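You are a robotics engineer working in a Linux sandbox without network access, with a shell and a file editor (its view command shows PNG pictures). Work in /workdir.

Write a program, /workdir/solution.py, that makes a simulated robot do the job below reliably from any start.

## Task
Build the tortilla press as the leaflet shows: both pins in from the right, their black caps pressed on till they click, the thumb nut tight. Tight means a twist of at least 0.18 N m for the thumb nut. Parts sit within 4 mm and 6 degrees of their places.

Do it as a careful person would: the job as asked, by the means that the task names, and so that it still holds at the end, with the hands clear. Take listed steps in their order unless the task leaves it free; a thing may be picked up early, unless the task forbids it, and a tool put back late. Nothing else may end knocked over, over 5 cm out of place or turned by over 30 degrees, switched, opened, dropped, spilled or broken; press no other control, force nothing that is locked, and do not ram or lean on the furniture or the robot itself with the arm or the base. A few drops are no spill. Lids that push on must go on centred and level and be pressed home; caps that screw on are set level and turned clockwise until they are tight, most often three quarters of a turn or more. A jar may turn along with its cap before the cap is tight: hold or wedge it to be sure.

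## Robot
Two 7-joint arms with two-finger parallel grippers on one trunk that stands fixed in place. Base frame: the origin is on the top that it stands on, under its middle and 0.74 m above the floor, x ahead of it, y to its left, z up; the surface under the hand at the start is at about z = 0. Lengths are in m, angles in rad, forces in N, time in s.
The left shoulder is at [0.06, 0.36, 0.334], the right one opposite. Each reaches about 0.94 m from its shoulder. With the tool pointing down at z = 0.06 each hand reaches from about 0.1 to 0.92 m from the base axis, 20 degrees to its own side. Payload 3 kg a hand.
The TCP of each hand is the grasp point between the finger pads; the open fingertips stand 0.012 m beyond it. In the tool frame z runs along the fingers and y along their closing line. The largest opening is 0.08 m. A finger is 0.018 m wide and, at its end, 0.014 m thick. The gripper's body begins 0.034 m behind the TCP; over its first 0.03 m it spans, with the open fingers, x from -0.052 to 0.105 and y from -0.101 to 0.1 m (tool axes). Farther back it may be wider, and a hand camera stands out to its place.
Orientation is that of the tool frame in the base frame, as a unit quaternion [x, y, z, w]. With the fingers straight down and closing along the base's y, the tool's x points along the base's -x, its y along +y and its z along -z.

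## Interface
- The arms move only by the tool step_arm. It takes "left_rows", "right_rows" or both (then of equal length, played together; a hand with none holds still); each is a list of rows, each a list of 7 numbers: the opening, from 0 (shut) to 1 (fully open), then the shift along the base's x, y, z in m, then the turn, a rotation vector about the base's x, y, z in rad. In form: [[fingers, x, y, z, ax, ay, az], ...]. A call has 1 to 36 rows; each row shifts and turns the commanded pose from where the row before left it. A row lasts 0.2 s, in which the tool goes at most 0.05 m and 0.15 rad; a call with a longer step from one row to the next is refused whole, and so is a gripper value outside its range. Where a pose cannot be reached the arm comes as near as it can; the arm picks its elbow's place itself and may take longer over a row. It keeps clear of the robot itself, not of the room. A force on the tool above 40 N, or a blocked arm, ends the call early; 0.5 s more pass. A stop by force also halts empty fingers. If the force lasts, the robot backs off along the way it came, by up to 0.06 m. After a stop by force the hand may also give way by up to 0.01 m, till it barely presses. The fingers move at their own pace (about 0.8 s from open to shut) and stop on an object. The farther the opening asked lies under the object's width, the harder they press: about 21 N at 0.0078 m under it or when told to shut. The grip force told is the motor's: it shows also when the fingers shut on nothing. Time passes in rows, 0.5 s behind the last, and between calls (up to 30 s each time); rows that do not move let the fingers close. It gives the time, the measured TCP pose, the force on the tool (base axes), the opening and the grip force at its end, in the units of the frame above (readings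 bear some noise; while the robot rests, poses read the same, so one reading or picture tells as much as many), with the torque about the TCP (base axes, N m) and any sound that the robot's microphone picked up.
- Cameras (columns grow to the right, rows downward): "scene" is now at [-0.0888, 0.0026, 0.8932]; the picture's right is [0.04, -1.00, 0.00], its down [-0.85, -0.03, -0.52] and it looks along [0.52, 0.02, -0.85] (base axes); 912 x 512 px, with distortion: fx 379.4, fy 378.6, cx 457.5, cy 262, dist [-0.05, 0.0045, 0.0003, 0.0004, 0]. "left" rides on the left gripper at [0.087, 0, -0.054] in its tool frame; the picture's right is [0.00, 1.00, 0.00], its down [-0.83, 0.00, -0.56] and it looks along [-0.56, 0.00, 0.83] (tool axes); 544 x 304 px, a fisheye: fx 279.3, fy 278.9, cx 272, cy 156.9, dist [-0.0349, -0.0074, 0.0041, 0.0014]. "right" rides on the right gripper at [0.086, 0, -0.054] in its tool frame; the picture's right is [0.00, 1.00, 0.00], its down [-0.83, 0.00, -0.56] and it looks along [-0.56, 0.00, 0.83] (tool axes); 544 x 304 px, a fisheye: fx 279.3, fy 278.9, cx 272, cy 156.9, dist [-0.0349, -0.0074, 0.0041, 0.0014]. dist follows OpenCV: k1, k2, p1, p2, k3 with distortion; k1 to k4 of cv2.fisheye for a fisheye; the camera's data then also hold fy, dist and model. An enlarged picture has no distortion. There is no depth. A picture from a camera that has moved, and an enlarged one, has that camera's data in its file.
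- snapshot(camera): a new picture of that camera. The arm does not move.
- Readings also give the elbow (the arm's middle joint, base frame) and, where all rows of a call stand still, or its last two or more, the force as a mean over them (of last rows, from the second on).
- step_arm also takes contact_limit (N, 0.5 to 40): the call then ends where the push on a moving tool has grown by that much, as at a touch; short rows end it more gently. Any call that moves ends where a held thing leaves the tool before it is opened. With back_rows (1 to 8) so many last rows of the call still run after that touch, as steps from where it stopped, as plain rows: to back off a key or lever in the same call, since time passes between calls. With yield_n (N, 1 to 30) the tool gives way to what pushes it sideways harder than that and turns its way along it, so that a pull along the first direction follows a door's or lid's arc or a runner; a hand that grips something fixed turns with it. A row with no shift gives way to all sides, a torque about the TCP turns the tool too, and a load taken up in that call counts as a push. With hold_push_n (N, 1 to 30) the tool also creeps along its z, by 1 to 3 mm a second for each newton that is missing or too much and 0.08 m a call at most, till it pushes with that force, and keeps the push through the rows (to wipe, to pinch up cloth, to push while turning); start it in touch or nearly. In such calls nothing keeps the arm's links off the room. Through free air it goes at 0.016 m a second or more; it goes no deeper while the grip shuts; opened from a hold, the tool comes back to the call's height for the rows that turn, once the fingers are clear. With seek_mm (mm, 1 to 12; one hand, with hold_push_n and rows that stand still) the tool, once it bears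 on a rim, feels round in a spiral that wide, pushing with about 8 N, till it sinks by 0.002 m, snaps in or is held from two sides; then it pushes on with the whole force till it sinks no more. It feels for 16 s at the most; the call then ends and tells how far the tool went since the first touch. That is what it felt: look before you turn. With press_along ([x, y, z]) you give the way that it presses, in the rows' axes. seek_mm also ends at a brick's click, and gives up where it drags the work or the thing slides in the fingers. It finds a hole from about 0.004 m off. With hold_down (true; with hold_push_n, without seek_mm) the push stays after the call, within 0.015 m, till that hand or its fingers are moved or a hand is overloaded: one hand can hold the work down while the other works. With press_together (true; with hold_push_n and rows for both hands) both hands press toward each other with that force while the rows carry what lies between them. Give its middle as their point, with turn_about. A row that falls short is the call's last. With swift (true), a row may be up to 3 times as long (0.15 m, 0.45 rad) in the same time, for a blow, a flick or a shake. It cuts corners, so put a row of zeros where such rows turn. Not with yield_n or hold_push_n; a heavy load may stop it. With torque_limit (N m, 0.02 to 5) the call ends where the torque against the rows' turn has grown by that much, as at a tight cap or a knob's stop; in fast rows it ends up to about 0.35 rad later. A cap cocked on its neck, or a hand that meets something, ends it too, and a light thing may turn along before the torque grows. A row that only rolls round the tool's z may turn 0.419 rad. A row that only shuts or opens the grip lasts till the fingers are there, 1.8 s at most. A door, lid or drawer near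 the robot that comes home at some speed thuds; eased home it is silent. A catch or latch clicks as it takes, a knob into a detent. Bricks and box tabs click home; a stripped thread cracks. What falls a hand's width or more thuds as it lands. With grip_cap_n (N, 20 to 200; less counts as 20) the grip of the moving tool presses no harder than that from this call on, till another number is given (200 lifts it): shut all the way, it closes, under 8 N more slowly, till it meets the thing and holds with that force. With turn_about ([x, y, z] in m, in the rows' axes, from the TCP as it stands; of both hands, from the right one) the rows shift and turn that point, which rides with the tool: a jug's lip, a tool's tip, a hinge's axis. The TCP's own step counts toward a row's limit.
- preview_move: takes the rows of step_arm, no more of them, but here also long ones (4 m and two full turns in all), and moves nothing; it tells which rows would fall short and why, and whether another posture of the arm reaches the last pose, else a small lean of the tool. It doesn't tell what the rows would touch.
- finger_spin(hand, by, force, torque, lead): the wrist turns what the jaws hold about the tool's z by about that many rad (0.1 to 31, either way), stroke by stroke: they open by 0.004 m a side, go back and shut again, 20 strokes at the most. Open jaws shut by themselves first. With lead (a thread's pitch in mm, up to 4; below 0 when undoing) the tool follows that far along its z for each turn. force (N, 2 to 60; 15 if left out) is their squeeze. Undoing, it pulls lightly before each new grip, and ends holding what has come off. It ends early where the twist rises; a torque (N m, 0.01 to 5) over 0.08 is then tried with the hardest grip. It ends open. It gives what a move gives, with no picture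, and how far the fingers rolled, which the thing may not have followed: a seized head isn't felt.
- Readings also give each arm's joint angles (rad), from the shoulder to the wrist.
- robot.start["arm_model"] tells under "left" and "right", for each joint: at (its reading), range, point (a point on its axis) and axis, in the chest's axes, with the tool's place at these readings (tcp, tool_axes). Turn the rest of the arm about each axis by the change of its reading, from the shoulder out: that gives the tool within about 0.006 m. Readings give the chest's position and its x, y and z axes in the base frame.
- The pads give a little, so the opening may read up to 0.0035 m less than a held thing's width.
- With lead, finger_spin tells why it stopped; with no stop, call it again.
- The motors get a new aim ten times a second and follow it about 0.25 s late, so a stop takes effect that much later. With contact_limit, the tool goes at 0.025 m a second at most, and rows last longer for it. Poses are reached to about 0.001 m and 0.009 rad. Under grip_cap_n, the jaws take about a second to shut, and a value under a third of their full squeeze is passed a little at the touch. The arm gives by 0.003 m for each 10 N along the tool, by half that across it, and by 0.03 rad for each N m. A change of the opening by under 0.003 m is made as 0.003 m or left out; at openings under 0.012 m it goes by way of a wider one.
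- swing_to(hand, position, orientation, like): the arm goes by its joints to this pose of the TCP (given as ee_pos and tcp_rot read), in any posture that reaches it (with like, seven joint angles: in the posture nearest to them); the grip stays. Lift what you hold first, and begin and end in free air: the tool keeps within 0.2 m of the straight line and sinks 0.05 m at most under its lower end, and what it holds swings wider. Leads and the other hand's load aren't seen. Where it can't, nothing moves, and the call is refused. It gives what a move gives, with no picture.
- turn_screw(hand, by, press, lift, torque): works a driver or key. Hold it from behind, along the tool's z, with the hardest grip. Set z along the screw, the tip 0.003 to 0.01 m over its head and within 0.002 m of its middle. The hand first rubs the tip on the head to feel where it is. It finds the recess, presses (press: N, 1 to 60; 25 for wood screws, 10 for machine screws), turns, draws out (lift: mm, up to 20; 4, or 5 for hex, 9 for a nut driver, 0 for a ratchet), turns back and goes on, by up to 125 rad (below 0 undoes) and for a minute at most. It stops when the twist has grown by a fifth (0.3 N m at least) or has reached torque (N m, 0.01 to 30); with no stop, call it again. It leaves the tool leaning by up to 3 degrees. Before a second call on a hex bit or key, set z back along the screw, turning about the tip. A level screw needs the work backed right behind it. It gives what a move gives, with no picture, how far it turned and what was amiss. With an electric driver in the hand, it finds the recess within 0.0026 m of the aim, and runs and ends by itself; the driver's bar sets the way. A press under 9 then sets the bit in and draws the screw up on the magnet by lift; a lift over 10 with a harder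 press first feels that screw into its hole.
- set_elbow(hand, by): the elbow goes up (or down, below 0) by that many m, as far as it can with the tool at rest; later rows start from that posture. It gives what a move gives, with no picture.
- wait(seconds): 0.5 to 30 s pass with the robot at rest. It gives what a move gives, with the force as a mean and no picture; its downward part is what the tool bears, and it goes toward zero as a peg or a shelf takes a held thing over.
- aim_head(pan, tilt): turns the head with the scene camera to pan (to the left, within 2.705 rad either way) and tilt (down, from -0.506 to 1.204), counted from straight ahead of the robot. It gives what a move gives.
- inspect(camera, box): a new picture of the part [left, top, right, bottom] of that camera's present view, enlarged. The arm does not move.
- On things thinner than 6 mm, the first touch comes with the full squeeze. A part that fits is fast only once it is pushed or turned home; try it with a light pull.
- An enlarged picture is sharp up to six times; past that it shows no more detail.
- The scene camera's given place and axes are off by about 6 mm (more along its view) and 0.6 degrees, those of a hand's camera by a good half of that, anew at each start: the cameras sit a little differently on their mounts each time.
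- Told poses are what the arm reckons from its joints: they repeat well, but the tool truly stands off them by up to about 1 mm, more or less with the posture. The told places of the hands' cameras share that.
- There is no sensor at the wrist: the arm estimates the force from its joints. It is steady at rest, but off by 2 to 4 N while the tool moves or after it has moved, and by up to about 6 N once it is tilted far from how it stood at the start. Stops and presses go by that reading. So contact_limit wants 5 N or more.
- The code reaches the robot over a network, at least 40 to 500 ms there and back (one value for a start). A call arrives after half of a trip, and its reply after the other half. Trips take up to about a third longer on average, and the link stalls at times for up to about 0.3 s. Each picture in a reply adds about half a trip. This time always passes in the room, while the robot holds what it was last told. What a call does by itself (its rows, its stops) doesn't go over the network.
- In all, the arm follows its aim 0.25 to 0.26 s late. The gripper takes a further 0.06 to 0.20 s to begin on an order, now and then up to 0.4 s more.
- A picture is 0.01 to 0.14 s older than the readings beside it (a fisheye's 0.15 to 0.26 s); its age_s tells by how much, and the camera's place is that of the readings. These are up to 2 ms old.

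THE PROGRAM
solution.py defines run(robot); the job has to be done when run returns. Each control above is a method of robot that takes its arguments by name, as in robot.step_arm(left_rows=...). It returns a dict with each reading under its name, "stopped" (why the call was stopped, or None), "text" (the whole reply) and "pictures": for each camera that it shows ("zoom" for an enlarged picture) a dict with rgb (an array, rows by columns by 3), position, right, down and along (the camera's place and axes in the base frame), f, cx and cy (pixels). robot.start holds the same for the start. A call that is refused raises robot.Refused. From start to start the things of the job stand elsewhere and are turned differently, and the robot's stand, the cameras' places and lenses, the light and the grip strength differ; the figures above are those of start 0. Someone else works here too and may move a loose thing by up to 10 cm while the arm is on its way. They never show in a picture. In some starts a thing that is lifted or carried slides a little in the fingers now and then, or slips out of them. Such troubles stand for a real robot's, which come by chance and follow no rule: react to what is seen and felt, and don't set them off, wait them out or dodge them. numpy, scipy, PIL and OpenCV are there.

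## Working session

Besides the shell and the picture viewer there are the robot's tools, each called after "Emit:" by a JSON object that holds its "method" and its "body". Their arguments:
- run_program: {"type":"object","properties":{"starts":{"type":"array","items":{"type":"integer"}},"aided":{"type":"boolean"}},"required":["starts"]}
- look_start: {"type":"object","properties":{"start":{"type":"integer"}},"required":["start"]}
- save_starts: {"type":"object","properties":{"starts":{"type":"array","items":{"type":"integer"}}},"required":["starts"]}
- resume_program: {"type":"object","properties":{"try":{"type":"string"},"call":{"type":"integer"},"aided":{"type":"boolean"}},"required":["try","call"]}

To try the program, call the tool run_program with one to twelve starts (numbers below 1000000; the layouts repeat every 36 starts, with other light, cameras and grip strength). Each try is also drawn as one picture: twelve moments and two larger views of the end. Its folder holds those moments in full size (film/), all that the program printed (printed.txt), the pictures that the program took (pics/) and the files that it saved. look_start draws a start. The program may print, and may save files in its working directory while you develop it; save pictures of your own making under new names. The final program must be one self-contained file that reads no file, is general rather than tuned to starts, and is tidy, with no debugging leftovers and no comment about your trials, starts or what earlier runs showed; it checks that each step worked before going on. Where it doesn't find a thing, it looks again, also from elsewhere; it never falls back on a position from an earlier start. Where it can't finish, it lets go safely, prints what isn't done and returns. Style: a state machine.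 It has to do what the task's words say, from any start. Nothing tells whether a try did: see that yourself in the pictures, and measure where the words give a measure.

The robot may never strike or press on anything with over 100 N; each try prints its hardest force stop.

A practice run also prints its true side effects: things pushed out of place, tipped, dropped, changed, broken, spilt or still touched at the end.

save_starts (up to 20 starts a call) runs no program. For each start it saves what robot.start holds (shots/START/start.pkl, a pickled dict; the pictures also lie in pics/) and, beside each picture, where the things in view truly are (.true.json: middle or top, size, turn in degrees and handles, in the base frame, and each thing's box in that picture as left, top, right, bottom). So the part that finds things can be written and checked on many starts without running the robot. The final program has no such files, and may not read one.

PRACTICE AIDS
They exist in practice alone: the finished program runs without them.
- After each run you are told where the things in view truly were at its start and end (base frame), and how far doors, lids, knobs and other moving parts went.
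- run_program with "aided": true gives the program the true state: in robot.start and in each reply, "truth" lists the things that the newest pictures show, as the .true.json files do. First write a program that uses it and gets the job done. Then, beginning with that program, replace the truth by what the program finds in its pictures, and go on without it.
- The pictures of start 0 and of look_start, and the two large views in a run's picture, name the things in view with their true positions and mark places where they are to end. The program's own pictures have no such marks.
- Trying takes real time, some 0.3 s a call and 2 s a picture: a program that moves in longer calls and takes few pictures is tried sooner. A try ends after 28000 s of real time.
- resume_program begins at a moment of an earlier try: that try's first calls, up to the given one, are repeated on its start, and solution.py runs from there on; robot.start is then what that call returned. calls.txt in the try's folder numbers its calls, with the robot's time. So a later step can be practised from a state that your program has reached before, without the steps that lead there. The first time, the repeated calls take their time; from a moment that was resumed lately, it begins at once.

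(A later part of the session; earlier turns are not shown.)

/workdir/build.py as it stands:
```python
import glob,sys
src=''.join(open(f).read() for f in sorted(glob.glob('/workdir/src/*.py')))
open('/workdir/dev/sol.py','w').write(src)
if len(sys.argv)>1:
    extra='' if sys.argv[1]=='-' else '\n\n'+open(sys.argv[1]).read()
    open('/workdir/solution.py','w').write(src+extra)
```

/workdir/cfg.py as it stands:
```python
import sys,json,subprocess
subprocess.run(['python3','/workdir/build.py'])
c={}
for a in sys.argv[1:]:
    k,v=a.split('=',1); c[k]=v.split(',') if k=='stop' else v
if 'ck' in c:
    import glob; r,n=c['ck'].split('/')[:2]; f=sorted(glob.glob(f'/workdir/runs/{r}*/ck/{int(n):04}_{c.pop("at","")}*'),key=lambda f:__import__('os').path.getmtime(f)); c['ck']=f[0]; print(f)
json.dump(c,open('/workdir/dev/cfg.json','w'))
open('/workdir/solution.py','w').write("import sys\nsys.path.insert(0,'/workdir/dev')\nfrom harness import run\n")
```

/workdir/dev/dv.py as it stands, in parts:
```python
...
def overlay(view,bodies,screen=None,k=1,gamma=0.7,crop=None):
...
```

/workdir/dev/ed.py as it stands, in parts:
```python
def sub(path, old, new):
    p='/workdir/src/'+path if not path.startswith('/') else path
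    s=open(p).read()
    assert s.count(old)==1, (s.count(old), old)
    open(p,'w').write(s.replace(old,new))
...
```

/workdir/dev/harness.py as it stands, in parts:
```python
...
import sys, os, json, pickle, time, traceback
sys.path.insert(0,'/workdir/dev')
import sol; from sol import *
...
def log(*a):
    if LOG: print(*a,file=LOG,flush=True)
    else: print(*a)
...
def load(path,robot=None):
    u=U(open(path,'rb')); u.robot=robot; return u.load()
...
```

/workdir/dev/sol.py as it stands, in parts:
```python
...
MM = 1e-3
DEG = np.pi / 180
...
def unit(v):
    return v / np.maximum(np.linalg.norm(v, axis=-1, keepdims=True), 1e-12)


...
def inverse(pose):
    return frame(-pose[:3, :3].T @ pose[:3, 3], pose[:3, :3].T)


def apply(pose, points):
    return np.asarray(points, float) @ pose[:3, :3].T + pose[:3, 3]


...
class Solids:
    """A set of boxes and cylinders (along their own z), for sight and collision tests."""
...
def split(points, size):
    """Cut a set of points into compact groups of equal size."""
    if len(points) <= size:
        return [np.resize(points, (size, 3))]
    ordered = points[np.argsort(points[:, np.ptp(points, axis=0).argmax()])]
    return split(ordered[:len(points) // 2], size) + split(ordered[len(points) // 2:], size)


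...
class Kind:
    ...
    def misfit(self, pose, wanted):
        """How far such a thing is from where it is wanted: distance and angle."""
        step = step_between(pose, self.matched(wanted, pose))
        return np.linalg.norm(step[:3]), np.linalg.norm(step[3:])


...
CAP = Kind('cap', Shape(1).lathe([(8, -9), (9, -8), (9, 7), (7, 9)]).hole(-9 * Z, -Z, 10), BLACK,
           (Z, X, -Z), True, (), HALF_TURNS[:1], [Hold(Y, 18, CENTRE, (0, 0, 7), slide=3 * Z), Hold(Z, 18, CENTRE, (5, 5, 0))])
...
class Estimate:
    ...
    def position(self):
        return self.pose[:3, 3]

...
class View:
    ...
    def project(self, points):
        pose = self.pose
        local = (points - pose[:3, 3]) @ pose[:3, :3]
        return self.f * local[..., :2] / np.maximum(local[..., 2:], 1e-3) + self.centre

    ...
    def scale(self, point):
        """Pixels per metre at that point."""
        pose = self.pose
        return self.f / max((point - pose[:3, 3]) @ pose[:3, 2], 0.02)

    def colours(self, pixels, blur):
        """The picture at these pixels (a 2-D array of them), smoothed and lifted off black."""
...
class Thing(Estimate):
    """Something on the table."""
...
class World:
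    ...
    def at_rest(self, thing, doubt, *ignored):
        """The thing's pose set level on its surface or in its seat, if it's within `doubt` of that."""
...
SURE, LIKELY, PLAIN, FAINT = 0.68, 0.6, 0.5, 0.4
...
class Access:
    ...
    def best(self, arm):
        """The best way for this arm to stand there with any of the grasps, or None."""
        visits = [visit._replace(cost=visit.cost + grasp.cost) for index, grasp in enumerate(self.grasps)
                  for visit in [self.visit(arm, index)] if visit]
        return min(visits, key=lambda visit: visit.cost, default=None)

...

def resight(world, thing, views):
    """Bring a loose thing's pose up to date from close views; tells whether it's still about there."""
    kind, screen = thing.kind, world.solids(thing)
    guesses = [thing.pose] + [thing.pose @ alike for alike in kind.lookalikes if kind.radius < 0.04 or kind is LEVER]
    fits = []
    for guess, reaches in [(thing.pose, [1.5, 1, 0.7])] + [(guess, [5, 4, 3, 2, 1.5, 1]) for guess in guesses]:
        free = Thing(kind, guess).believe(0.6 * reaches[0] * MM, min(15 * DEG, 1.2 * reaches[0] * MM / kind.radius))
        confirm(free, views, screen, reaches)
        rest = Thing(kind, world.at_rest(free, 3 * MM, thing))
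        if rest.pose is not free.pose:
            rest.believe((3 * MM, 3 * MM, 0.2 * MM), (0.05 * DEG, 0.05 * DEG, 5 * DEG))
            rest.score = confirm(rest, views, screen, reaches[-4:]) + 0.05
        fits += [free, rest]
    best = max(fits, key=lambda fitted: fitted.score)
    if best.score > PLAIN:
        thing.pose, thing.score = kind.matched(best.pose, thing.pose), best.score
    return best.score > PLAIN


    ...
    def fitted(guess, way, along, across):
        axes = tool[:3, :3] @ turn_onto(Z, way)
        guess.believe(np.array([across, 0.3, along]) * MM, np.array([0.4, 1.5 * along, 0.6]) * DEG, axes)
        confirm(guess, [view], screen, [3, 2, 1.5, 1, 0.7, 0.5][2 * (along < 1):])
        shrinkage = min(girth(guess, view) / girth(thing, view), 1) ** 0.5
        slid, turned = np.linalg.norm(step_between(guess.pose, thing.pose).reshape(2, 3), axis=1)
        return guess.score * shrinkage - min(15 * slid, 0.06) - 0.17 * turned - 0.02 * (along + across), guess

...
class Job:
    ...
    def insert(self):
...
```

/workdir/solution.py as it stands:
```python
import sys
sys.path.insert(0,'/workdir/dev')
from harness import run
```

View /workdir/v/a.png

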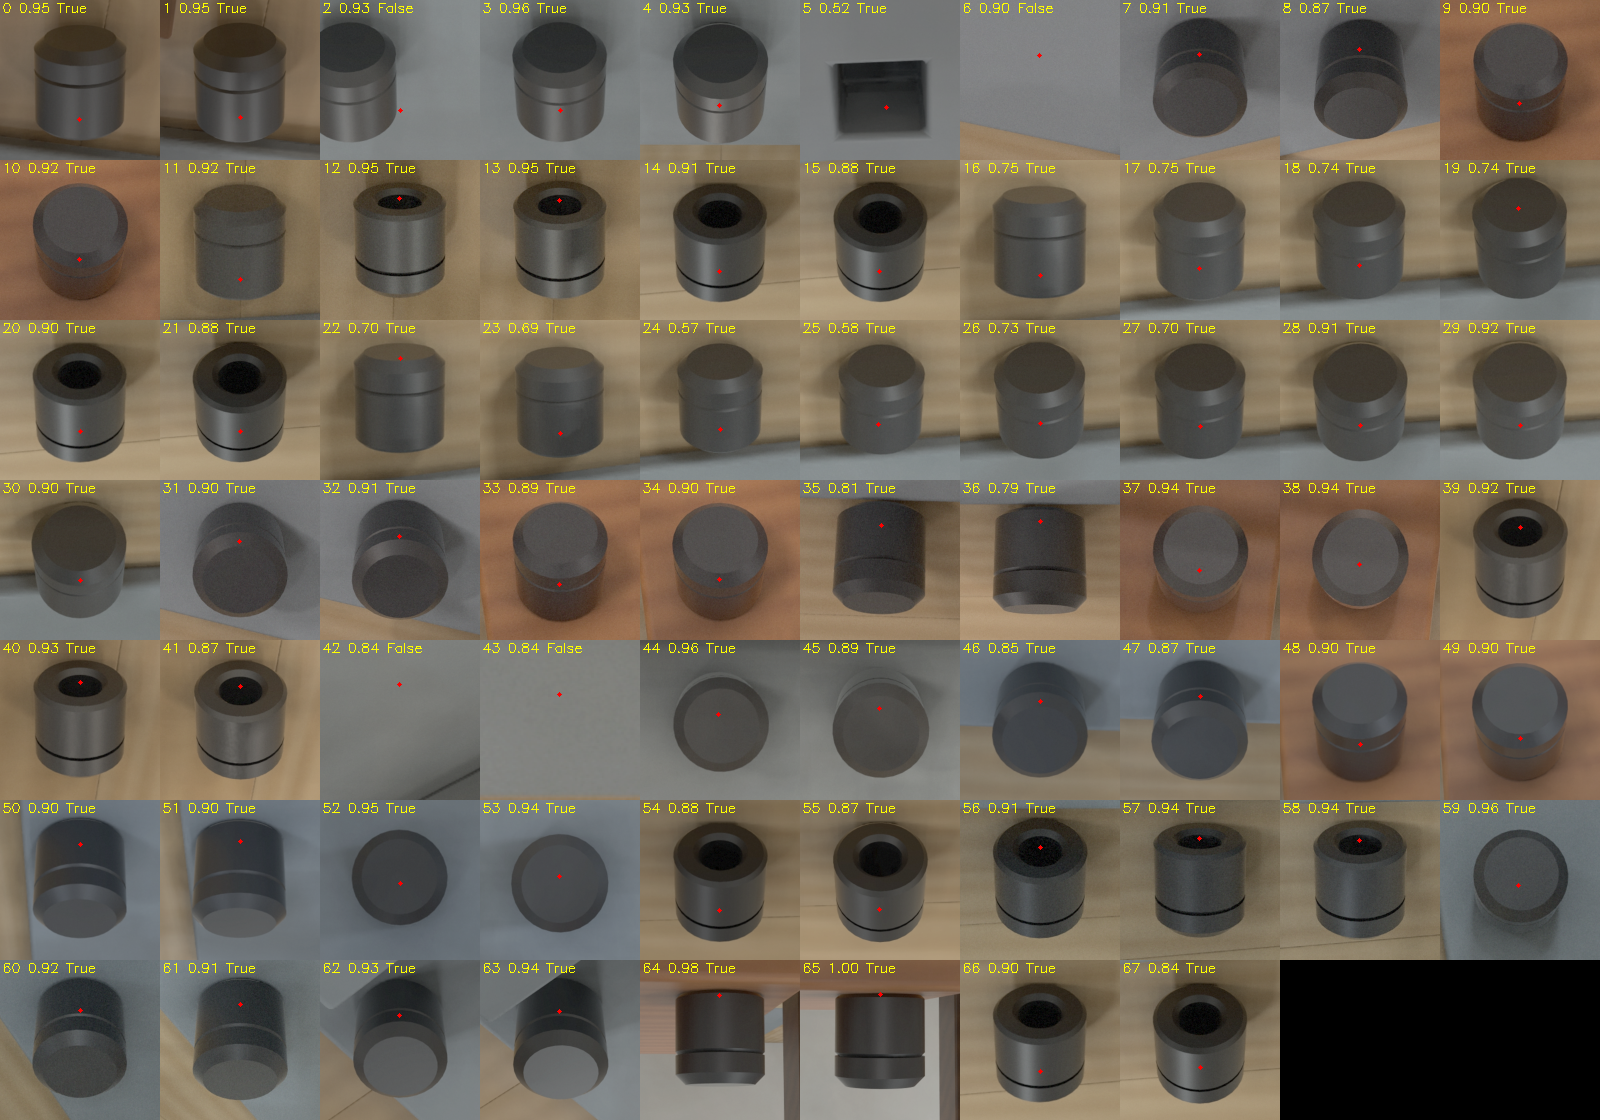

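```bash
cd /workdir/dev; cat > /tmp/e.py <<'E'
import sys; sys.path.insert(0,'/workdir/dev')
from ed import *
sub('85_sight','''def resight(world, thing, views):''','''def right_way_round(cap, view):
    """How plainly the view shows a cap's mouth and groove where its pose has them; below 0 if at the other end."""
    eye = unit(apply(inverse(cap.pose), view.eye))

    def brightness(radii, angles, heights):
        points = np.stack(np.broadcast_arrays(radii * np.cos(angles), radii * np.sin(angles), heights), -1)
        return np.log(view.colours(view.project(apply(cap.pose, points * MM)), 1).mean(-1))

    side = brightness(9, np.arctan2(eye[1], eye[0]) + np.linspace(-1, 1, 15)[:, None], np.linspace(-6, 6, 121))
    dips = np.median(np.minimum(side[:, :-16], side[:, 16:]) - side[:, 8:-8], 0)
    middle, rim = np.median(brightness(np.array([[2], [6]]), np.arange(0, 6, 0.25), 9 * np.sign(eye[2])), 1)
    return np.tanh(5 * (dips[-40:].max() - dips[:40].max() + (0.2 - rim + middle) * eye[2]))


def resight(world, thing, views):''')
sub('85_sight','''    best = max(fits, key=lambda fitted: fitted.score)
    if best.score > PLAIN:
        thing.pose, thing.score = kind''','''    best = max(fits, key=lambda fitted: fitted.score + (0.2 * right_way_round(fitted, views[-1]) if kind is CAP else 0))
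    if best.score > PLAIN:
        thing.pose, thing.score = kind''')
E
cat ed.py; python3 /tmp/e.py; cd ..; python3 cfg.py keep=1 maxt=5; cd dev; cat > t50.py <<'E'
import glob,sys,pickle
from harness import *
out=open('caps.txt').read().split()
tiles=[]
for i,f in enumerate(out):
    world,thing,views=load(f); ok=resight(world,thing,views); v=views[-1]
    c=v.project(thing.position[None])[0]; h=16*MM*v.scale(thing.position)
    im=cv2.getRectSubPix(overlay(v,[thing],Solids()),(int(2*h),int(2*h)),tuple(map(float,c)))
    im=cv2.resize((255*(im/255.)**.6).astype(np.uint8),(160,160),interpolation=cv2.INTER_AREA)
    p=(v.project(apply(thing.pose,np.array([[0,0,-9*MM]])))[0]-c)/h*80+80
    cv2.circle(im,tuple(p.astype(int)),2,(255,0,0),-1); cv2.putText(im,f'{i} {thing.score:.2f} {"" if ok else "NO"} {right_way_round(thing,v):.2f}',(2,12),0,.45,(255,255,0)); tiles.append(im)
while len(tiles)%10: tiles.append(tiles[0]*0)
cv2.imwrite('../v/a.png',np.vstack([np.hstack(tiles[i:i+10]) for i in range(0,len(tiles),10)])[...,::-1])
E
python3 t50.py
```

```text
def sub(path, old, new):
    p='/workdir/src/'+path if not path.startswith('/') else path
    s=open(p).read()
    assert s.count(old)==1, (s.count(old), old)
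    open(p,'w').write(s.replace(old,new))
def between(path, start, end, new):
    p='/workdir/src/'+path if not path.startswith('/') else path
    s=open(p).read()
    assert s.count(start)==1, (s.count(start), start)
    i=s.index(start); j=s.index(end,i+1) if end else len(s)
    open(p,'w').write(s[:i]+new+s[j:])Traceback (most recent call last):
  File "/tmp/e.py", line 3, in <module>
    sub('85_sight','''def resight(world, thing, views):''','''def right_way_round(cap, view):
    ~~~^^^^^^^^^^^^^^^^^^^^^^^^^^^^^^^^^^^^^^^^^^^^^^^^^^^^^^^^^^^^^^^^^^^^^^^^^^^^^^^^^^^^^^
        """How plainly the view shows a cap's mouth and groove where its pose has them; below 0 if at the other end."""
        ^^^^^^^^^^^^^^^^^^^^^^^^^^^^^^^^^^^^^^^^^^^^^^^^^^^^^^^^^^^^^^^^^^^^^^^^^^^^^^^^^^^^^^^^^^^^^^^^^^^^^^^^^^^^^^^
    ...<11 lines>...
    
    
    def resight(world, thing, views):''')
    ^^^^^^^^^^^^^^^^^^^^^^^^^^^^^^^^^^^^^
  File "/workdir/dev/ed.py", line 3, in sub
    s=open(p).read()
      ~~~~^^^
FileNotFoundError: [Errno 2] No such file or directory: '/workdir/src/85_sight'
Traceback (most recent call last):
  File "/workdir/dev/t50.py", line 11, in <module>
    cv2.circle(im,tuple(p.astype(int)),2,(255,0,0),-1); cv2.putText(im,f'{i} {thing.score:.2f} {"" if ok else "NO"} {right_way_round(thing,v):.2f}',(2,12),0,.45,(255,255,0)); tiles.append(im)
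                                                                                                                     ^^^^^^^^^^^^^^^
NameError: name 'right_way_round' is not defined
```

View /workdir/v/a.png

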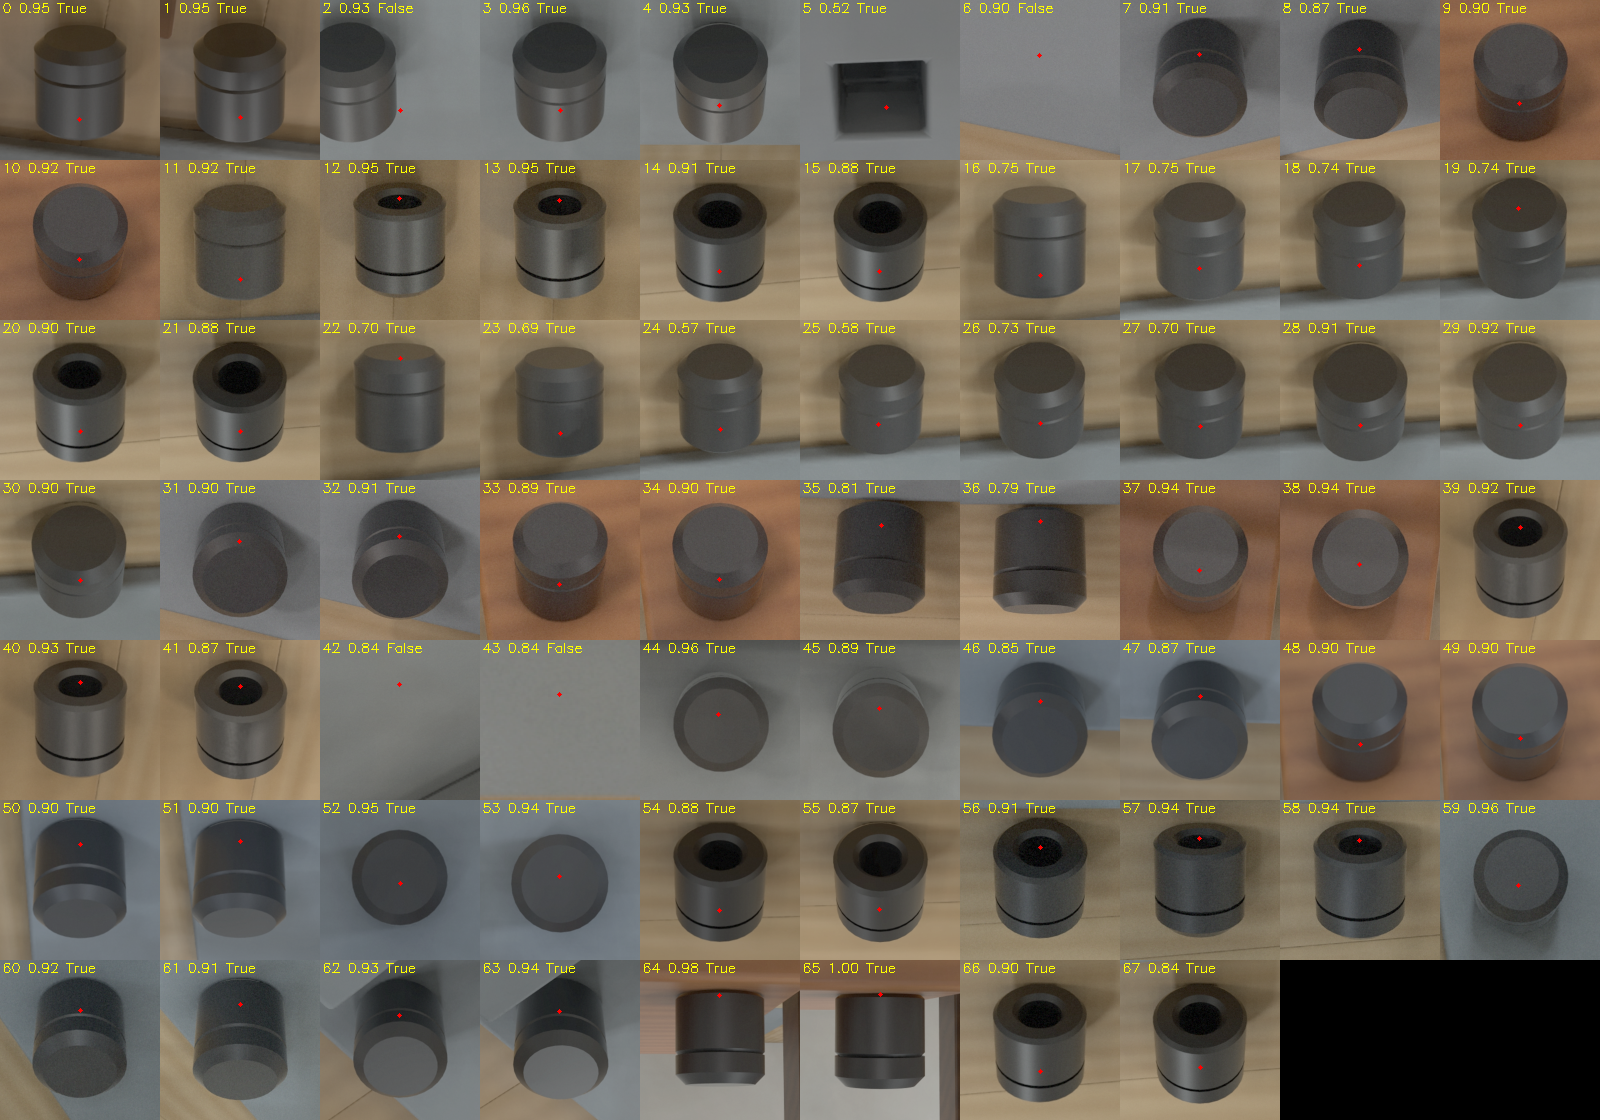

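```bash
cd /workdir/dev; sed -i "s#p='/workdir/src/'+path if not path.startswith('/') else path#p=path if path.startswith('/') else '/workdir/src/'+path.removesuffix('.py')+'.py'#" ed.py; python3 /tmp/e.py && cd .. && python3 cfg.py keep=1 maxt=5 && cd dev && python3 t50.py && echo ok
```

```text
ok
```

View /workdir/v/a.png

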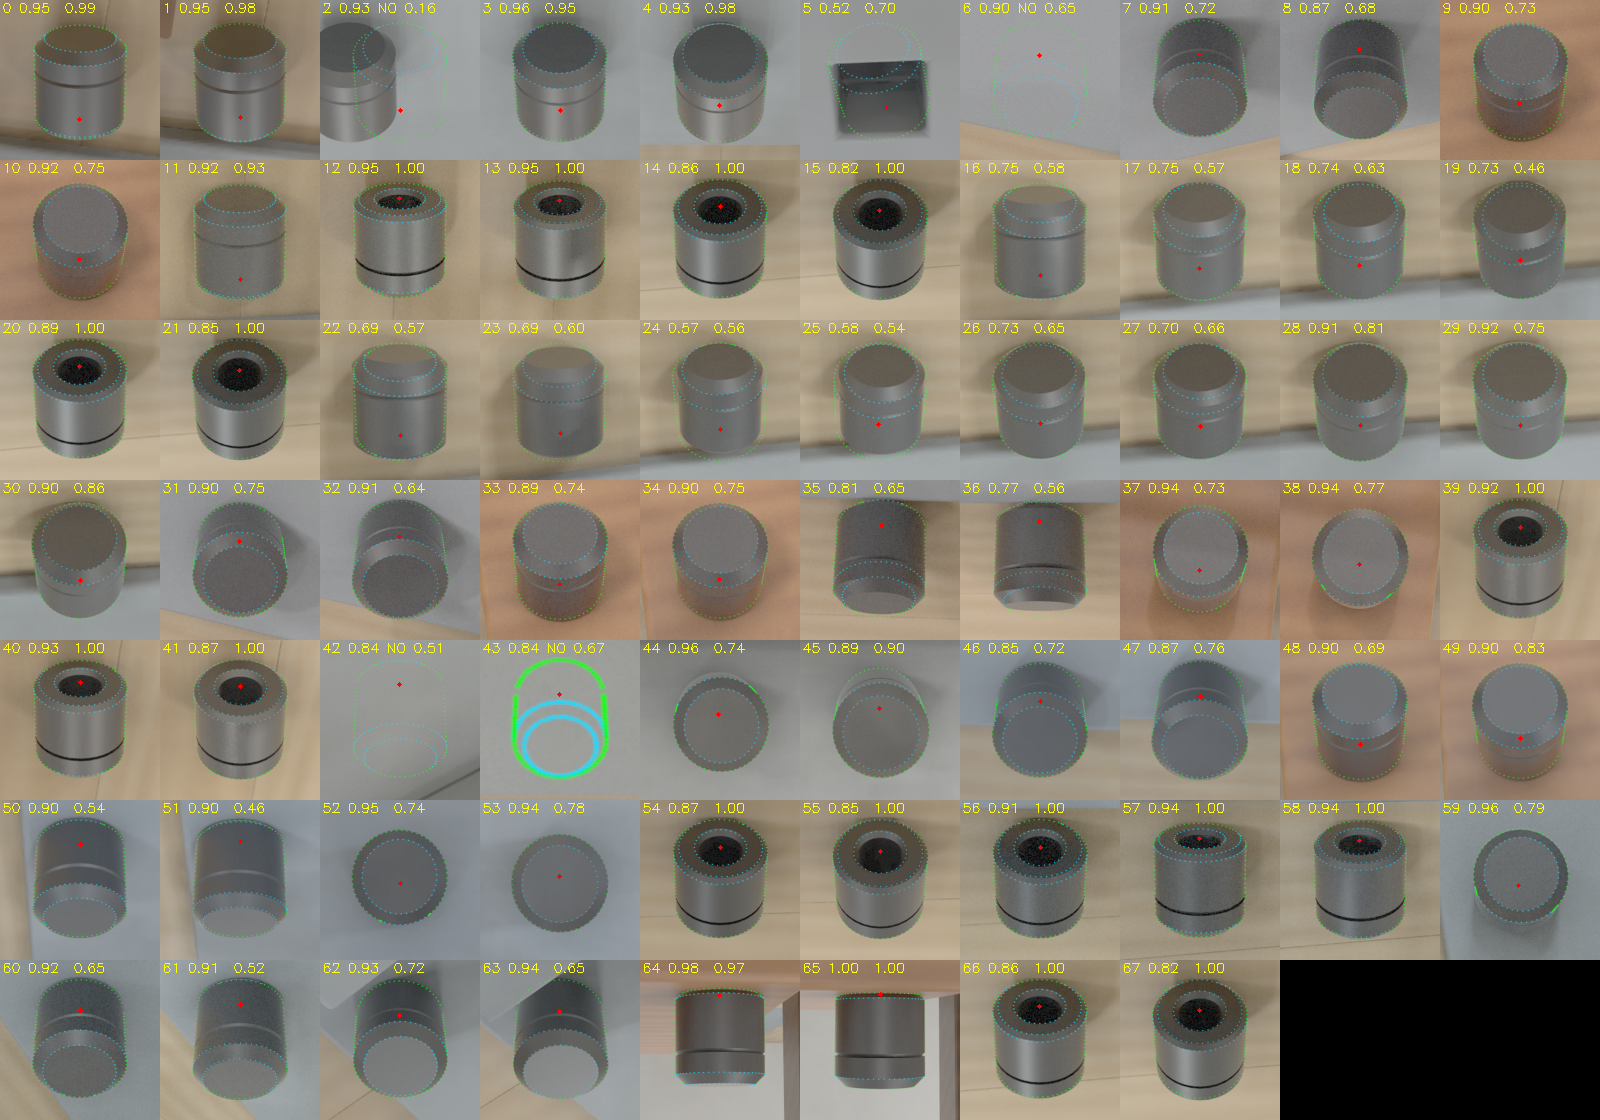

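```bash
cd /workdir/dev; cat > /tmp/e.py <<'E'
import sys; sys.path.insert(0,'/workdir/dev')
from ed import *
sub('85_sight','''    fits = []
    for guess, reaches in [(thing.pose, [1.5''','''    level = [world.at_rest(Thing(kind, guess), 12 * MM, thing) for guess in guesses]
    guesses += [pose for pose, guess in zip(level, guesses) if kind.misfit(pose, guess)[1] > 3 * DEG]
    fits = []
    for guess, reaches in [(thing.pose, [1.5''')
E
python3 /tmp/e.py && cd .. && python3 cfg.py keep=1 maxt=5 && cd dev && cat > t51.py <<'E'
import glob,sys,collections
from harness import *
S=collections.defaultdict(list)
for f in sorted(glob.glob('../runs/0[23][0-9]_*/fits/*_see.pkl')):
    if int(f[8:11])<29: continue
    try: world,thing,views=load(f)
    except Exception as e: continue
    thing.score=0; ok=resight(world,thing,views); S[thing.kind.name].append((round(thing.score,2),f[8:-8].replace('start','').replace('/fits','')))
for k,v in S.items():
    v.sort(); print(k,len(v),'median',v[len(v)//2][0],[(float(a),b) for a,b in v if a<.72])
E
time python3 t51.py
```

```text
tall post 71 median 0.99 [(0.0, '034_14/0068')]
short post 84 median 0.93 [(0.0, '034_8/0177'), (0.59, '029_0/0149'), (0.61, '029_0/0147'), (0.64, '034_8/0136'), (0.66, '029_8/0147'), (0.66, '032_8/0135'), (0.67, '029_8/0145'), (0.68, '032_8/0133'), (0.68, '034_8/0134')]
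plate 36 median 0.84 [(0.0, '032_27/0300'), (0.0, '032_8/0245')]
long pin 20 median 0.76 [(0.69, '032_13/0177'), (0.7, '032_13/0175'), (0.71, '029_8/0210'), (0.71, '034_1/0181'), (0.71, '034_8/0265')]
cap 62 median 0.9 [(0.0, '029_0/0244'), (0.0, '032_13/0396'), (0.0, '032_13/0402'), (0.7, '029_8/0281'), (0.7, '029_8/0288')]
dowel 36 median 0.92 [(0.0, '029_8/0364')]
block 19 median 0.86 [(0.0, '034_27/0333'), (0.0, '034_27/0371'), (0.53, '034_27/0346')]
lever 78 median 0.98 []
short pin 8 median 0.73 [(0.62, '032_13/0366'), (0.62, '032_13/0368'), (0.71, '032_4/0380')]
red grip 8 median 0.9 [(0.68, '032_0/0608'), (0.69, '032_0/0606')]
thumb nut 12 median 0.98 []
real	2m25.914s
user	2m24.130s
sys	0m1.223s
```

```bash
cd /workdir; grep -n "PRINT" runs/034_start30/log.txt; n=$(grep -n "PRINT Trouble" runs/034_start30/log.txt | head -1 | cut -d: -f1); sed -n "$((n-12)),$((n+14))p" runs/034_start30/log.txt | cut -c1-220; echo ...; tail -75 runs/034_start30/log.txt | grep -v "swing_to\| wait" | cut -c1-200
```

```text
377:PRINT Trouble: the left arm was stopped on its way: stopped (left hand): the arm was blocked; the commanded pose is now the measured one
== #318 choose [pressure block] real 899 cpu 210
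   plan block [222.7 349.8   7. ] 12s None
== #318 search [pressure block] real 911 cpu 222
  #319 t608 l swing_to  -> [326.6 349.3 162.7] F[-0.6  0.8  1.1] w26.2 
  #322 t612 l swing_to  -> [296.2 275.4 162.2] F[-0.8  0.9  2.5] w26.2 
   resight block True 0.95 d [ 0.2 -0.8  0.1] [-0.  0.  0.] at [223.  348.9   7.1] [0. 0. 1.]
== #324 choose [pressure block] real 921 cpu 222
   plan block [223.  348.9   7.1] 9s None
== #324 drag [pressure block] real 930 cpu 231
  #325 t625 l 1r [0. 0. 0.]  -> [296.  275.5 162. ] F[-0.8  1.2  2.1] w0.0 G16 
  #326 t630 l swing_to  -> [329.9 389.3  95.8] F[0.4 0.5 0. ] w0.0 G15 STOP
      the left forearm leant on something, up to 28 N | stops so far: 1 | stopped (left hand): the arm was blocked; the commanded pose is now the measured one
PRINT Trouble: the left arm was stopped on its way: stopped (left hand): the arm was blocked; the commanded pose is now the measured one
== #326 recover [pressure block] real 937 cpu 232
== #326 search [pressure block] real 937 cpu 232
  #327 t635 l swing_to  -> [327.3 348.  162.2] F[1.9 1.6 1. ] w0.0 G15 
      the left forearm leant on something, up to 7 N | stops so far: 1
      stops so far: 1
  #330 t639 l swing_to  -> [296.2 274.2 162.1] F[-0.9  1.   0.1] w0.0 G15 
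      stops so far: 1
      stops so far: 1
   resight block True 0.97 d [-0.2 -0.1 -0. ] [-0.  0. -0.] at [222.7 348.8   7.1] [0. 0. 1.]
== #332 choose [pressure block] real 944 cpu 233
   plan block [222.7 348.8   7.1] 10s None
== #332 drag [pressure block] real 954 cpu 243
  #333 t653 l 1r [0. 0. 0.]  -> [296.1 274.7 162.1] F[-1.   0.7  0.5] w0.0 G16 
      stops so far: 1
...
  #589 t1258 l 1r [0. 0. 0.]  -> [480.4 260.9  80.7] F[-0.4 -0.1  0.7] w37.6 
      stops so far: 1
      stops so far: 1
      stops so far: 1
   resight lever True 1.03 d [-0.1 -1.3  0. ] [ -0.  -0. 180.] at [478.8 239.5  16.9] [ 0. -0.  1.]
== #592 choose [lever] real 1349 cpu 333
   plan lever [478.8 239.5  16.9] 1s left 1.2 g 0.0 (0, 1, 0, 0) pick 0.6/0 place 0.6/0  
== #592 approach [lever] real 1350 cpu 334
  #593 t1267 l 1r [0. 0. 0.]  -> [477.3 218.9  80.3] F[-1.1  1.4  2.5] w37.6 
      stops so far: 1
      stops so far: 1
      stops so far: 1
   resight lever True 0.98 d [ 0.2  1.6 -0. ] [  0.  -0. 180.] at [479.  241.1  16.9] [-0. -0.  1.]
== #596 choose [lever] real 1355 cpu 334
   plan lever [479.  241.1  16.9] 1s left 1.1 g 0.0 (0, 1, 0, 0) pick 0.5/0 place 0.5/0  
== #596 approach [lever] real 1355 cpu 335
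  #597 t1277 l 1r [0. 0. 0.]  -> [480.5 261.7  80.7] F[-0.9  0.   2.3] w37.6 
      stops so far: 1
      stops so far: 1
      stops so far: 1
   resight lever True 1.02 d [ 0.1 -1.7  0. ] [ -0.  -0. 180.] at [479.1 239.4  16.9] [-0. -0.  1.]
== #600 choose [lever] real 1360 cpu 335
   plan lever [479.1 239.4  16.9] 1s left 1.2 g 0.0 (0, 1, 0, 0) pick 0.6/0 place 0.6/0  
== #600 approach [lever] real 1361 cpu 336
  #601 t1286 l 1r [0. 0. 0.]  -> [477.2 218.8  80.3] F[-0.5  1.1  1.4] w37.6 
      stops so far: 1
      stops so far: 1
      stops so far: 1
   resight lever True 0.98 d [ 0.2  1.2 -0. ] [ -0.  -0. 180.] at [479.3 240.6  16.9] [-0. -0.  1.]
== #604 choose [lever] real 1366 cpu 336
   plan lever [479.3 240.6  16.9] 1s left 1.1 g 0.0 (0, 1, 0, 0) pick 0.5/0 place 0.5/0  
== #604 approach [lever] real 1367 cpu 337
  #605 t1296 l 1r [0. 0. 0.]  -> [480.9 261.   80.1] F[-0.6 -0.5  2.2] w37.6 
      stops so far: 1
      stops so far: 1
      stops so far: 1
   resight lever True 1.02 d [-0.2 -1.5  0. ] [   0.    0. -180.] at [479.1 239.1  16.9] [-0. -0.  1.]
== #608 choose [lever] real 1372 cpu 337
   plan lever [479.1 239.1  16.9] 1s left 1.2 g 0.0 (0, 1, 0, 0) pick 0.6/0 place 0.6/0  
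== #608 approach [lever] real 1373 cpu 338
  #609 t1305 l 1r [0. 0. 0.]  -> [477.4 218.6  80.2] F[-1.1  0.8  1.7] w37.6 
      stops so far: 1
      stops so far: 1
      stops so far: 1
   resight lever True 0.98 d [-0.4  1.5 -0. ] [ -0.  -0. 180.] at [478.7 240.6  16.9] [-0. -0.  1.]
== #612 choose [lever] real 1378 cpu 339
   plan lever [478.7 240.6  16.9] 1s left 1.1 g 0.0 (0, 1, 0, 0) pick 0.5/0 place 0.5/0  
== #612 approach [lever] real 1379 cpu 340
  #613 t1315 l 1r [0. 0. 0.]  -> [480.4 260.5  80.3] F[-0.8  0.1  0.1] w37.6 
      stops so far: 1
      stops so far: 1
      stops so far: 1
   resight lever True 1.02 d [ 0.4 -1.6  0. ] [ -0.  -0. 180.] at [479.1 239.   16.9] [-0. -0.  1.]
== #616 choose [lever] real 1383 cpu 340
   plan lever [479.1 239.   16.9] 0s left 1.2 g 0.0 (0, 1, 0, 0) pick 0.6/0 place 0.6/0  
== #616 approach [lever] real 1384 cpu 340
  #617 t1324 l 1r [0. 0. 0.]  -> [477.5 218.8  80.3] F[-0.1  0.9  0.6] w37.6 
      stops so far: 1
      stops so far: 1
      stops so far: 1
   resight lever True 0.97 d [ 0.1  2.3 -0. ] [   0.    0. -180.] at [479.1 241.4  16.9] [ 0. -0.  1.]
== #620 give_up [lever] real 1388 cpu 341
== #620 finish [lever] real 1388 cpu 341
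      stops so far: 1
      stops so far: 1
== #622 end built 10 real 1390 cpu 341
```

```bash
cd /workdir; grep -v "stops so far: 1$" runs/034_start30/log.txt | sed -n '/== #332 drag/,/choose .lever/p' | grep -v "swing_to\| wait" | cut -c1-190 | head -70; echo; grep -n "stops so far" runs/034_start27/log.txt | head -2;  n=$(grep -n "stops so far" runs/034_start27/log.txt | head -1 | cut -d: -f1); sed -n "$((n-22)),$((n+40))p" runs/034_start27/log.txt | grep -v "stops so far: 1$\| wait" | cut -c1-200
```

```text
== #332 drag [pressure block] real 954 cpu 243
  #333 t653 l 1r [0. 0. 0.]  -> [296.1 274.7 162.1] F[-1.   0.7  0.5] w0.0 G16 
  #337 t664 l 6r [  0.   0. -40.]  -> [223.1 348.8  31.8] F[-0.1  1.1  1.6] w0.0 G15 
  #338 t666 l 6r [  0.   0. -10.] {'contact_limit': 5} -> [222.6 348.7  26.2] F[0.8 1.6 4.3] w0.0 G16 STOP
      stops so far: 1 | stopped in row 5 (left hand): touch
  #339 t669 l 9r [33.8  9.1  0. ] {'hold_push_n': 5} -> [256.4 357.9  26.3] F[-2.5  0.1  4.4] w0.0 G15 
  #340 t671 l 7r [ 0.1 -0.2 60. ]  -> [256.4 357.2  85. ] F[-0.4  0.6  1. ] w0.0 G16 
== #340 search [pressure block] real 967 cpu 244
   resight block True 0.87 d [-3.7 -0.7  0.3] [ 0.  -0.   0.2] at [252.8 357.2   7.3] [0. 0. 1.]
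== #346 choose [pressure block] real 976 cpu 245
   plan block [252.8 357.2   7.3] 5s left 4.6 g 1.5 (0, 1, 180, -2) pick 2.6/0 place 0.5/0  
== #346 approach [pressure block] real 981 cpu 250
  #347 t692 l 1r [0. 0. 0.]  -> [292.3 358.2 190.2] F[0.2 1.7 0.3] w44.0 
   resight block True 0.77 d [-0.7 -0.7 -0.1] [-0.  0. -0.] at [252.1 356.5   7.3] [0. 0. 1.]
  #353 t706 l 6r [ -0.7  -0.7 -30.1]  -> [267.3 402.5  49.5] F[-0.1  0.5  1.5] w44.0 
   resight block True 0.76 d [-0.   0.1  0.1] [-0.  0. -0.] at [252.1 356.6   7.4] [0. 0. 1.]
== #354 grasp [pressure block] real 991 cpu 251
  #355 t709 l 4r [  0.    0.1 -29.9] {'contact_limit': 8} -> [267.6 401.9  20. ] F[-0.5  0.7  1.3] w44.0 
  #356 t711 l 1r [0. 0. 0.]  -> [267.6 401.9  19.9] F[-0.5  0.6  1.2] w27.5 G21 
  #357 t713 l 5r [ 0.  0. 44.]  -> [266.8 401.8  63.6] F[ 0.5 -0.2  0.7] w27.5 G21 
== #357 carry [pressure block] real 995 cpu 251
   load True 0.58 d [-0.  -0.2 -0.1] [-0.1  0.3 -0. ]
== #365 line_up [pressure block] real 1014 cpu 256
   load True 0.55 d [0.1 0.2 0.1] [0.  0.3 0.2]
   register 0.80 72/88 474/596 d [ 0.4 -0.5  0.1] [0. 0. 0.] at [479.8  23.7   0.4] head [0.4 0.  0. ]
   confirm plate 0.75 0.86/0.54/0.3 0.79/0.33/0.5 off [0.  0.6 0.1] [ 0.1 -0.1 -0.1]
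  #368 t738 l 6r [ -0.1  -0.5 -40.1]  -> [487.4  72.1 115.2] F[-0.3 -0.3  2.4] w27.5 G21 
   load True 0.52 d [ 0.  -0.1 -0.1] [ 0. -0. -0.]
   register 0.79 24/28 428/544 d [-0.3 -0.4 -0.1] [ 0. -0.  0.] at [479.5  23.3   0.2] head [ 0.1 -0.3 -0.1]
   confirm plate 0.70 0.79/0.41/0.2 0.78/0.38/0.5 off [-0.   0.5  0.1] [ 0.4 -0.  -0.2]
  #371 t746 l 5r [-0.1 -0.7 -0.1]  -> [487.5  71.  115.2] F[-0.8 -0.2  2.8] w27.5 G21 
== #371 insert [pressure block] real 1035 cpu 265
  #372 t748 l 7r [  0.    0.  -22.5] {'contact_limit': 8} -> [487.7  70.6  93.5] F[ 0.1 -0.2  3.5] w27.5 G21 STOP
      stops so far: 1 | stopped in row 7 (left hand): touch
  #373 t749 l 1r [0. 0. 0.]  -> [487.6  70.7  93.4] F[-0.2 -0.1  3. ] w43.5 
  #374 t751 l 6r [-0.2  0.5 60. ]  -> [487.2  71.4 153.9] F[0.8 0.3 0.8] w43.5 
== #374 verify [pressure block] real 1039 cpu 265
   register 0.79 225/279 460/588 d [-0.1 -0.4  0. ] [-0. -0. -0.] at [479.4  22.9   0.3] head [-0.  -0.7 -0.1]
   confirm plate 0.76 0.80/0.51/0.6 0.78/0.38/0.4 off [ 0.   0.7 -0.1] [ 0.3 -0.1 -0.2]
   confirm pressure block 0.80 0.79/0.36/0.9 0.80/0.83/0.5 off [0.4 0.2 0.2] [-0.1 -0.   0.1]
== #376 tick_off [pressure block] real 1042 cpu 266
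== #376 choose [lever] real 1042 cpu 266

361:      stops so far: 1, the hardest at 40 N | stopped in row 7 (left hand): the force on the tool passed its limit at 40 N (the readings are from after the stop); the commanded pose is now the measured one
363:      stops so far: 1, the hardest at 40 N
== #309 verify [right dowel] real 787 cpu 193
   register 0.80 90/108 472/592 d [ 0.1 -0.1 -0.2] [-0.  0. -0.] at [478.5  24.2   0.3] head [-0.9  0.3 -0.4]
   confirm plate 0.65 0.82/0.49/0.3 0.77/0.28/0.8 off [-0.3 -0.4 -0.2] [ 0.2 -0.2 -0.1]
   confirm right dowel 0.85 0.85/0.57/0.5 0.86/0.85/0.5 off [-0.8 -0.8  1.9] [ 0.  -0.1  0. ]
== #311 tick_off [right dowel] real 790 cpu 194
== #311 choose [pressure block] real 790 cpu 194
   plan block [233.5 320.    7. ] 13s None
== #311 search [pressure block] real 803 cpu 206
  #312 t486 r swing_to  -> [ 420.2 -359.7  419.3] F[-0.4 -1.2 -1.8] w25.9 
  #314 t493 l swing_to  -> [338.2 320.9 161.4] F[-0.7 -0.6 -0.9] w25.9 
  #317 t498 l swing_to  -> [266.1 306.  190. ] F[-0.8 -0.8 -1.4] w25.9 
   resight block True 0.84 d [-0.3 -0.1  0.2] [0.  0.  0.1] at [233.2 320.    7.2] [ 0. -0.  1.]
== #319 choose [pressure block] real 818 cpu 207
   plan block [233.2 320.    7.2] 11s None
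== #319 drag [pressure block] real 828 cpu 216
  #320 t510 l 1r [0. 0. 0.]  -> [266.1 305.9 190. ] F[-0.8 -0.8 -1.4] w0.0 G32 
  #321 t512 l swing_to  -> [404.5 229.  225.6] F[ 0.1 -0.2 -0.5] w0.0 G33 
  #322 t515 l swing_to  -> [239.6 321.7  72.8] F[-1.  -0.6 -1.4] w0.0 G33 
  #324 t518 l 6r [  0.   0. -40.]  -> [240.  322.1  32.1] F[-1.1 -0.2 -1.4] w0.0 G33 
  #325 t520 l 6r [  0.   0. -10.] {'contact_limit': 5} -> [239.7 321.9  26. ] F[-0.8 -0.2 -0.2] w0.0 G32 STOP
      stopped in row 5 (left hand): touch
  #326 t522 l 9r [33.8  9.1  0. ] {'hold_push_n': 5} -> [261.4 327.1  26.2] F[-1.6 -1.4  2.9] w0.0 STOP
      stops so far: 1, the hardest at 40 N | stopped in row 7 (left hand): the force on the tool passed its limit at 40 N (the readings are from after the stop); the commanded pose is now the measured
  #327 t524 l 7r [ 0.1  0.  60. ]  -> [261.5 327.3  86.2] F[ 0.7  0.5 -0.2] w0.0 
      stops so far: 1, the hardest at 40 N
== #327 search [pressure block] real 839 cpu 216
  #328 t528 l swing_to  -> [371.6 329.9 161.9] F[-0.1 -3.1 -0.5] w0.0 
      stops so far: 1, the hardest at 40 N
      stops so far: 1, the hardest at 40 N
  #331 t535 l swing_to  -> [302.6 328.2 190.3] F[ 0.4 -0.1 -0.3] w0.0 
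      stops so far: 1, the hardest at 40 N
      stops so far: 1, the hardest at 40 N
   resight block False 0.84 d [0. 0. 0.] [0. 0. 0.] at [267.  329.    7.2] [ 0. -0.  1.]
   find 0s block 0.82 [248 325   7]  
== #333 choose [pressure block] real 847 cpu 217
   plan block [247.8 325.4   7.4] 11s None
== #333 drag [pressure block] real 858 cpu 227
  #334 t548 l 1r [0. 0. 0.]  -> [302.7 328.2 190.4] F[ 0.5 -0.1 -0.3] w0.0 
      stops so far: 1, the hardest at 40 N
  #335 t553 l swing_to  -> [248.3 324.9  72.6] F[-1.7  0.3 -0.9] w0.0 
      stops so far: 1, the hardest at 40 N
      stops so far: 1, the hardest at 40 N
  #337 t556 l 6r [  0.   0. -40.]  -> [247.5 325.3  32.3] F[-1.5  0.4 -0.3] w0.0 
      stops so far: 1, the hardest at 40 N
  #338 t558 l 6r [  0.   0. -10.] {'contact_limit': 5} -> [248.  325.1  26.3] F[-0.3 -0.2  0.3] w0.0 STOP
      stops so far: 1, the hardest at 40 N | stopped in row 5 (left hand): touch
  #339 t560 l 9r [24.7 24.7  0. ] {'hold_push_n': 5} -> [272.5 350.3  26.1] F[ 1.6 -4.2  7.4] w0.0 
      stops so far: 1, the hardest at 40 N
  #340 t562 l 6r [ 0.  0. 60.]  -> [272.2 350.1  84.6] F[-1.1 -0.5 -1.4] w0.0 
      stops so far: 1, the hardest at 40 N
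== #340 search [pressure block] real 871 cpu 228
  #341 t567 l swing_to  -> [377.3 350.9 161.9] F[ 1.1  0.5 -0.9] w0.0 
      stops so far: 1, the hardest at 40 N
      stops so far: 1, the hardest at 40 N
  #344 t574 l swing_to  -> [308.4 349.7 190.7] F[ 1.  -0.3 -0.2] w0.0 
      stops so far: 1, the hardest at 40 N
      stops so far: 1, the hardest at 40 N
   resight block True 0.53 d [-0.2 -2.6  2.4] [ 1.2 -0.3 -1.4] at [272.3 347.5   9.8] [-0.   -0.02  1.  ]
   find 0s block 0.81 [269 348   7]  
== #346 choose [pressure block] real 879 cpu 229
   plan block [269.1 347.5   7.1] 1s left 3.3 g 0.7 (0, 1, 190, 1) pick 1.9/10 place 0.7/10  
== #346 approach [pressure block] real 880 cpu 230
  #347 t578 l 1r [0. 0. 0.]  -> [308.5 349.7 190.7] F[ 0.3 -0.9 -1.6] w44.3 
```

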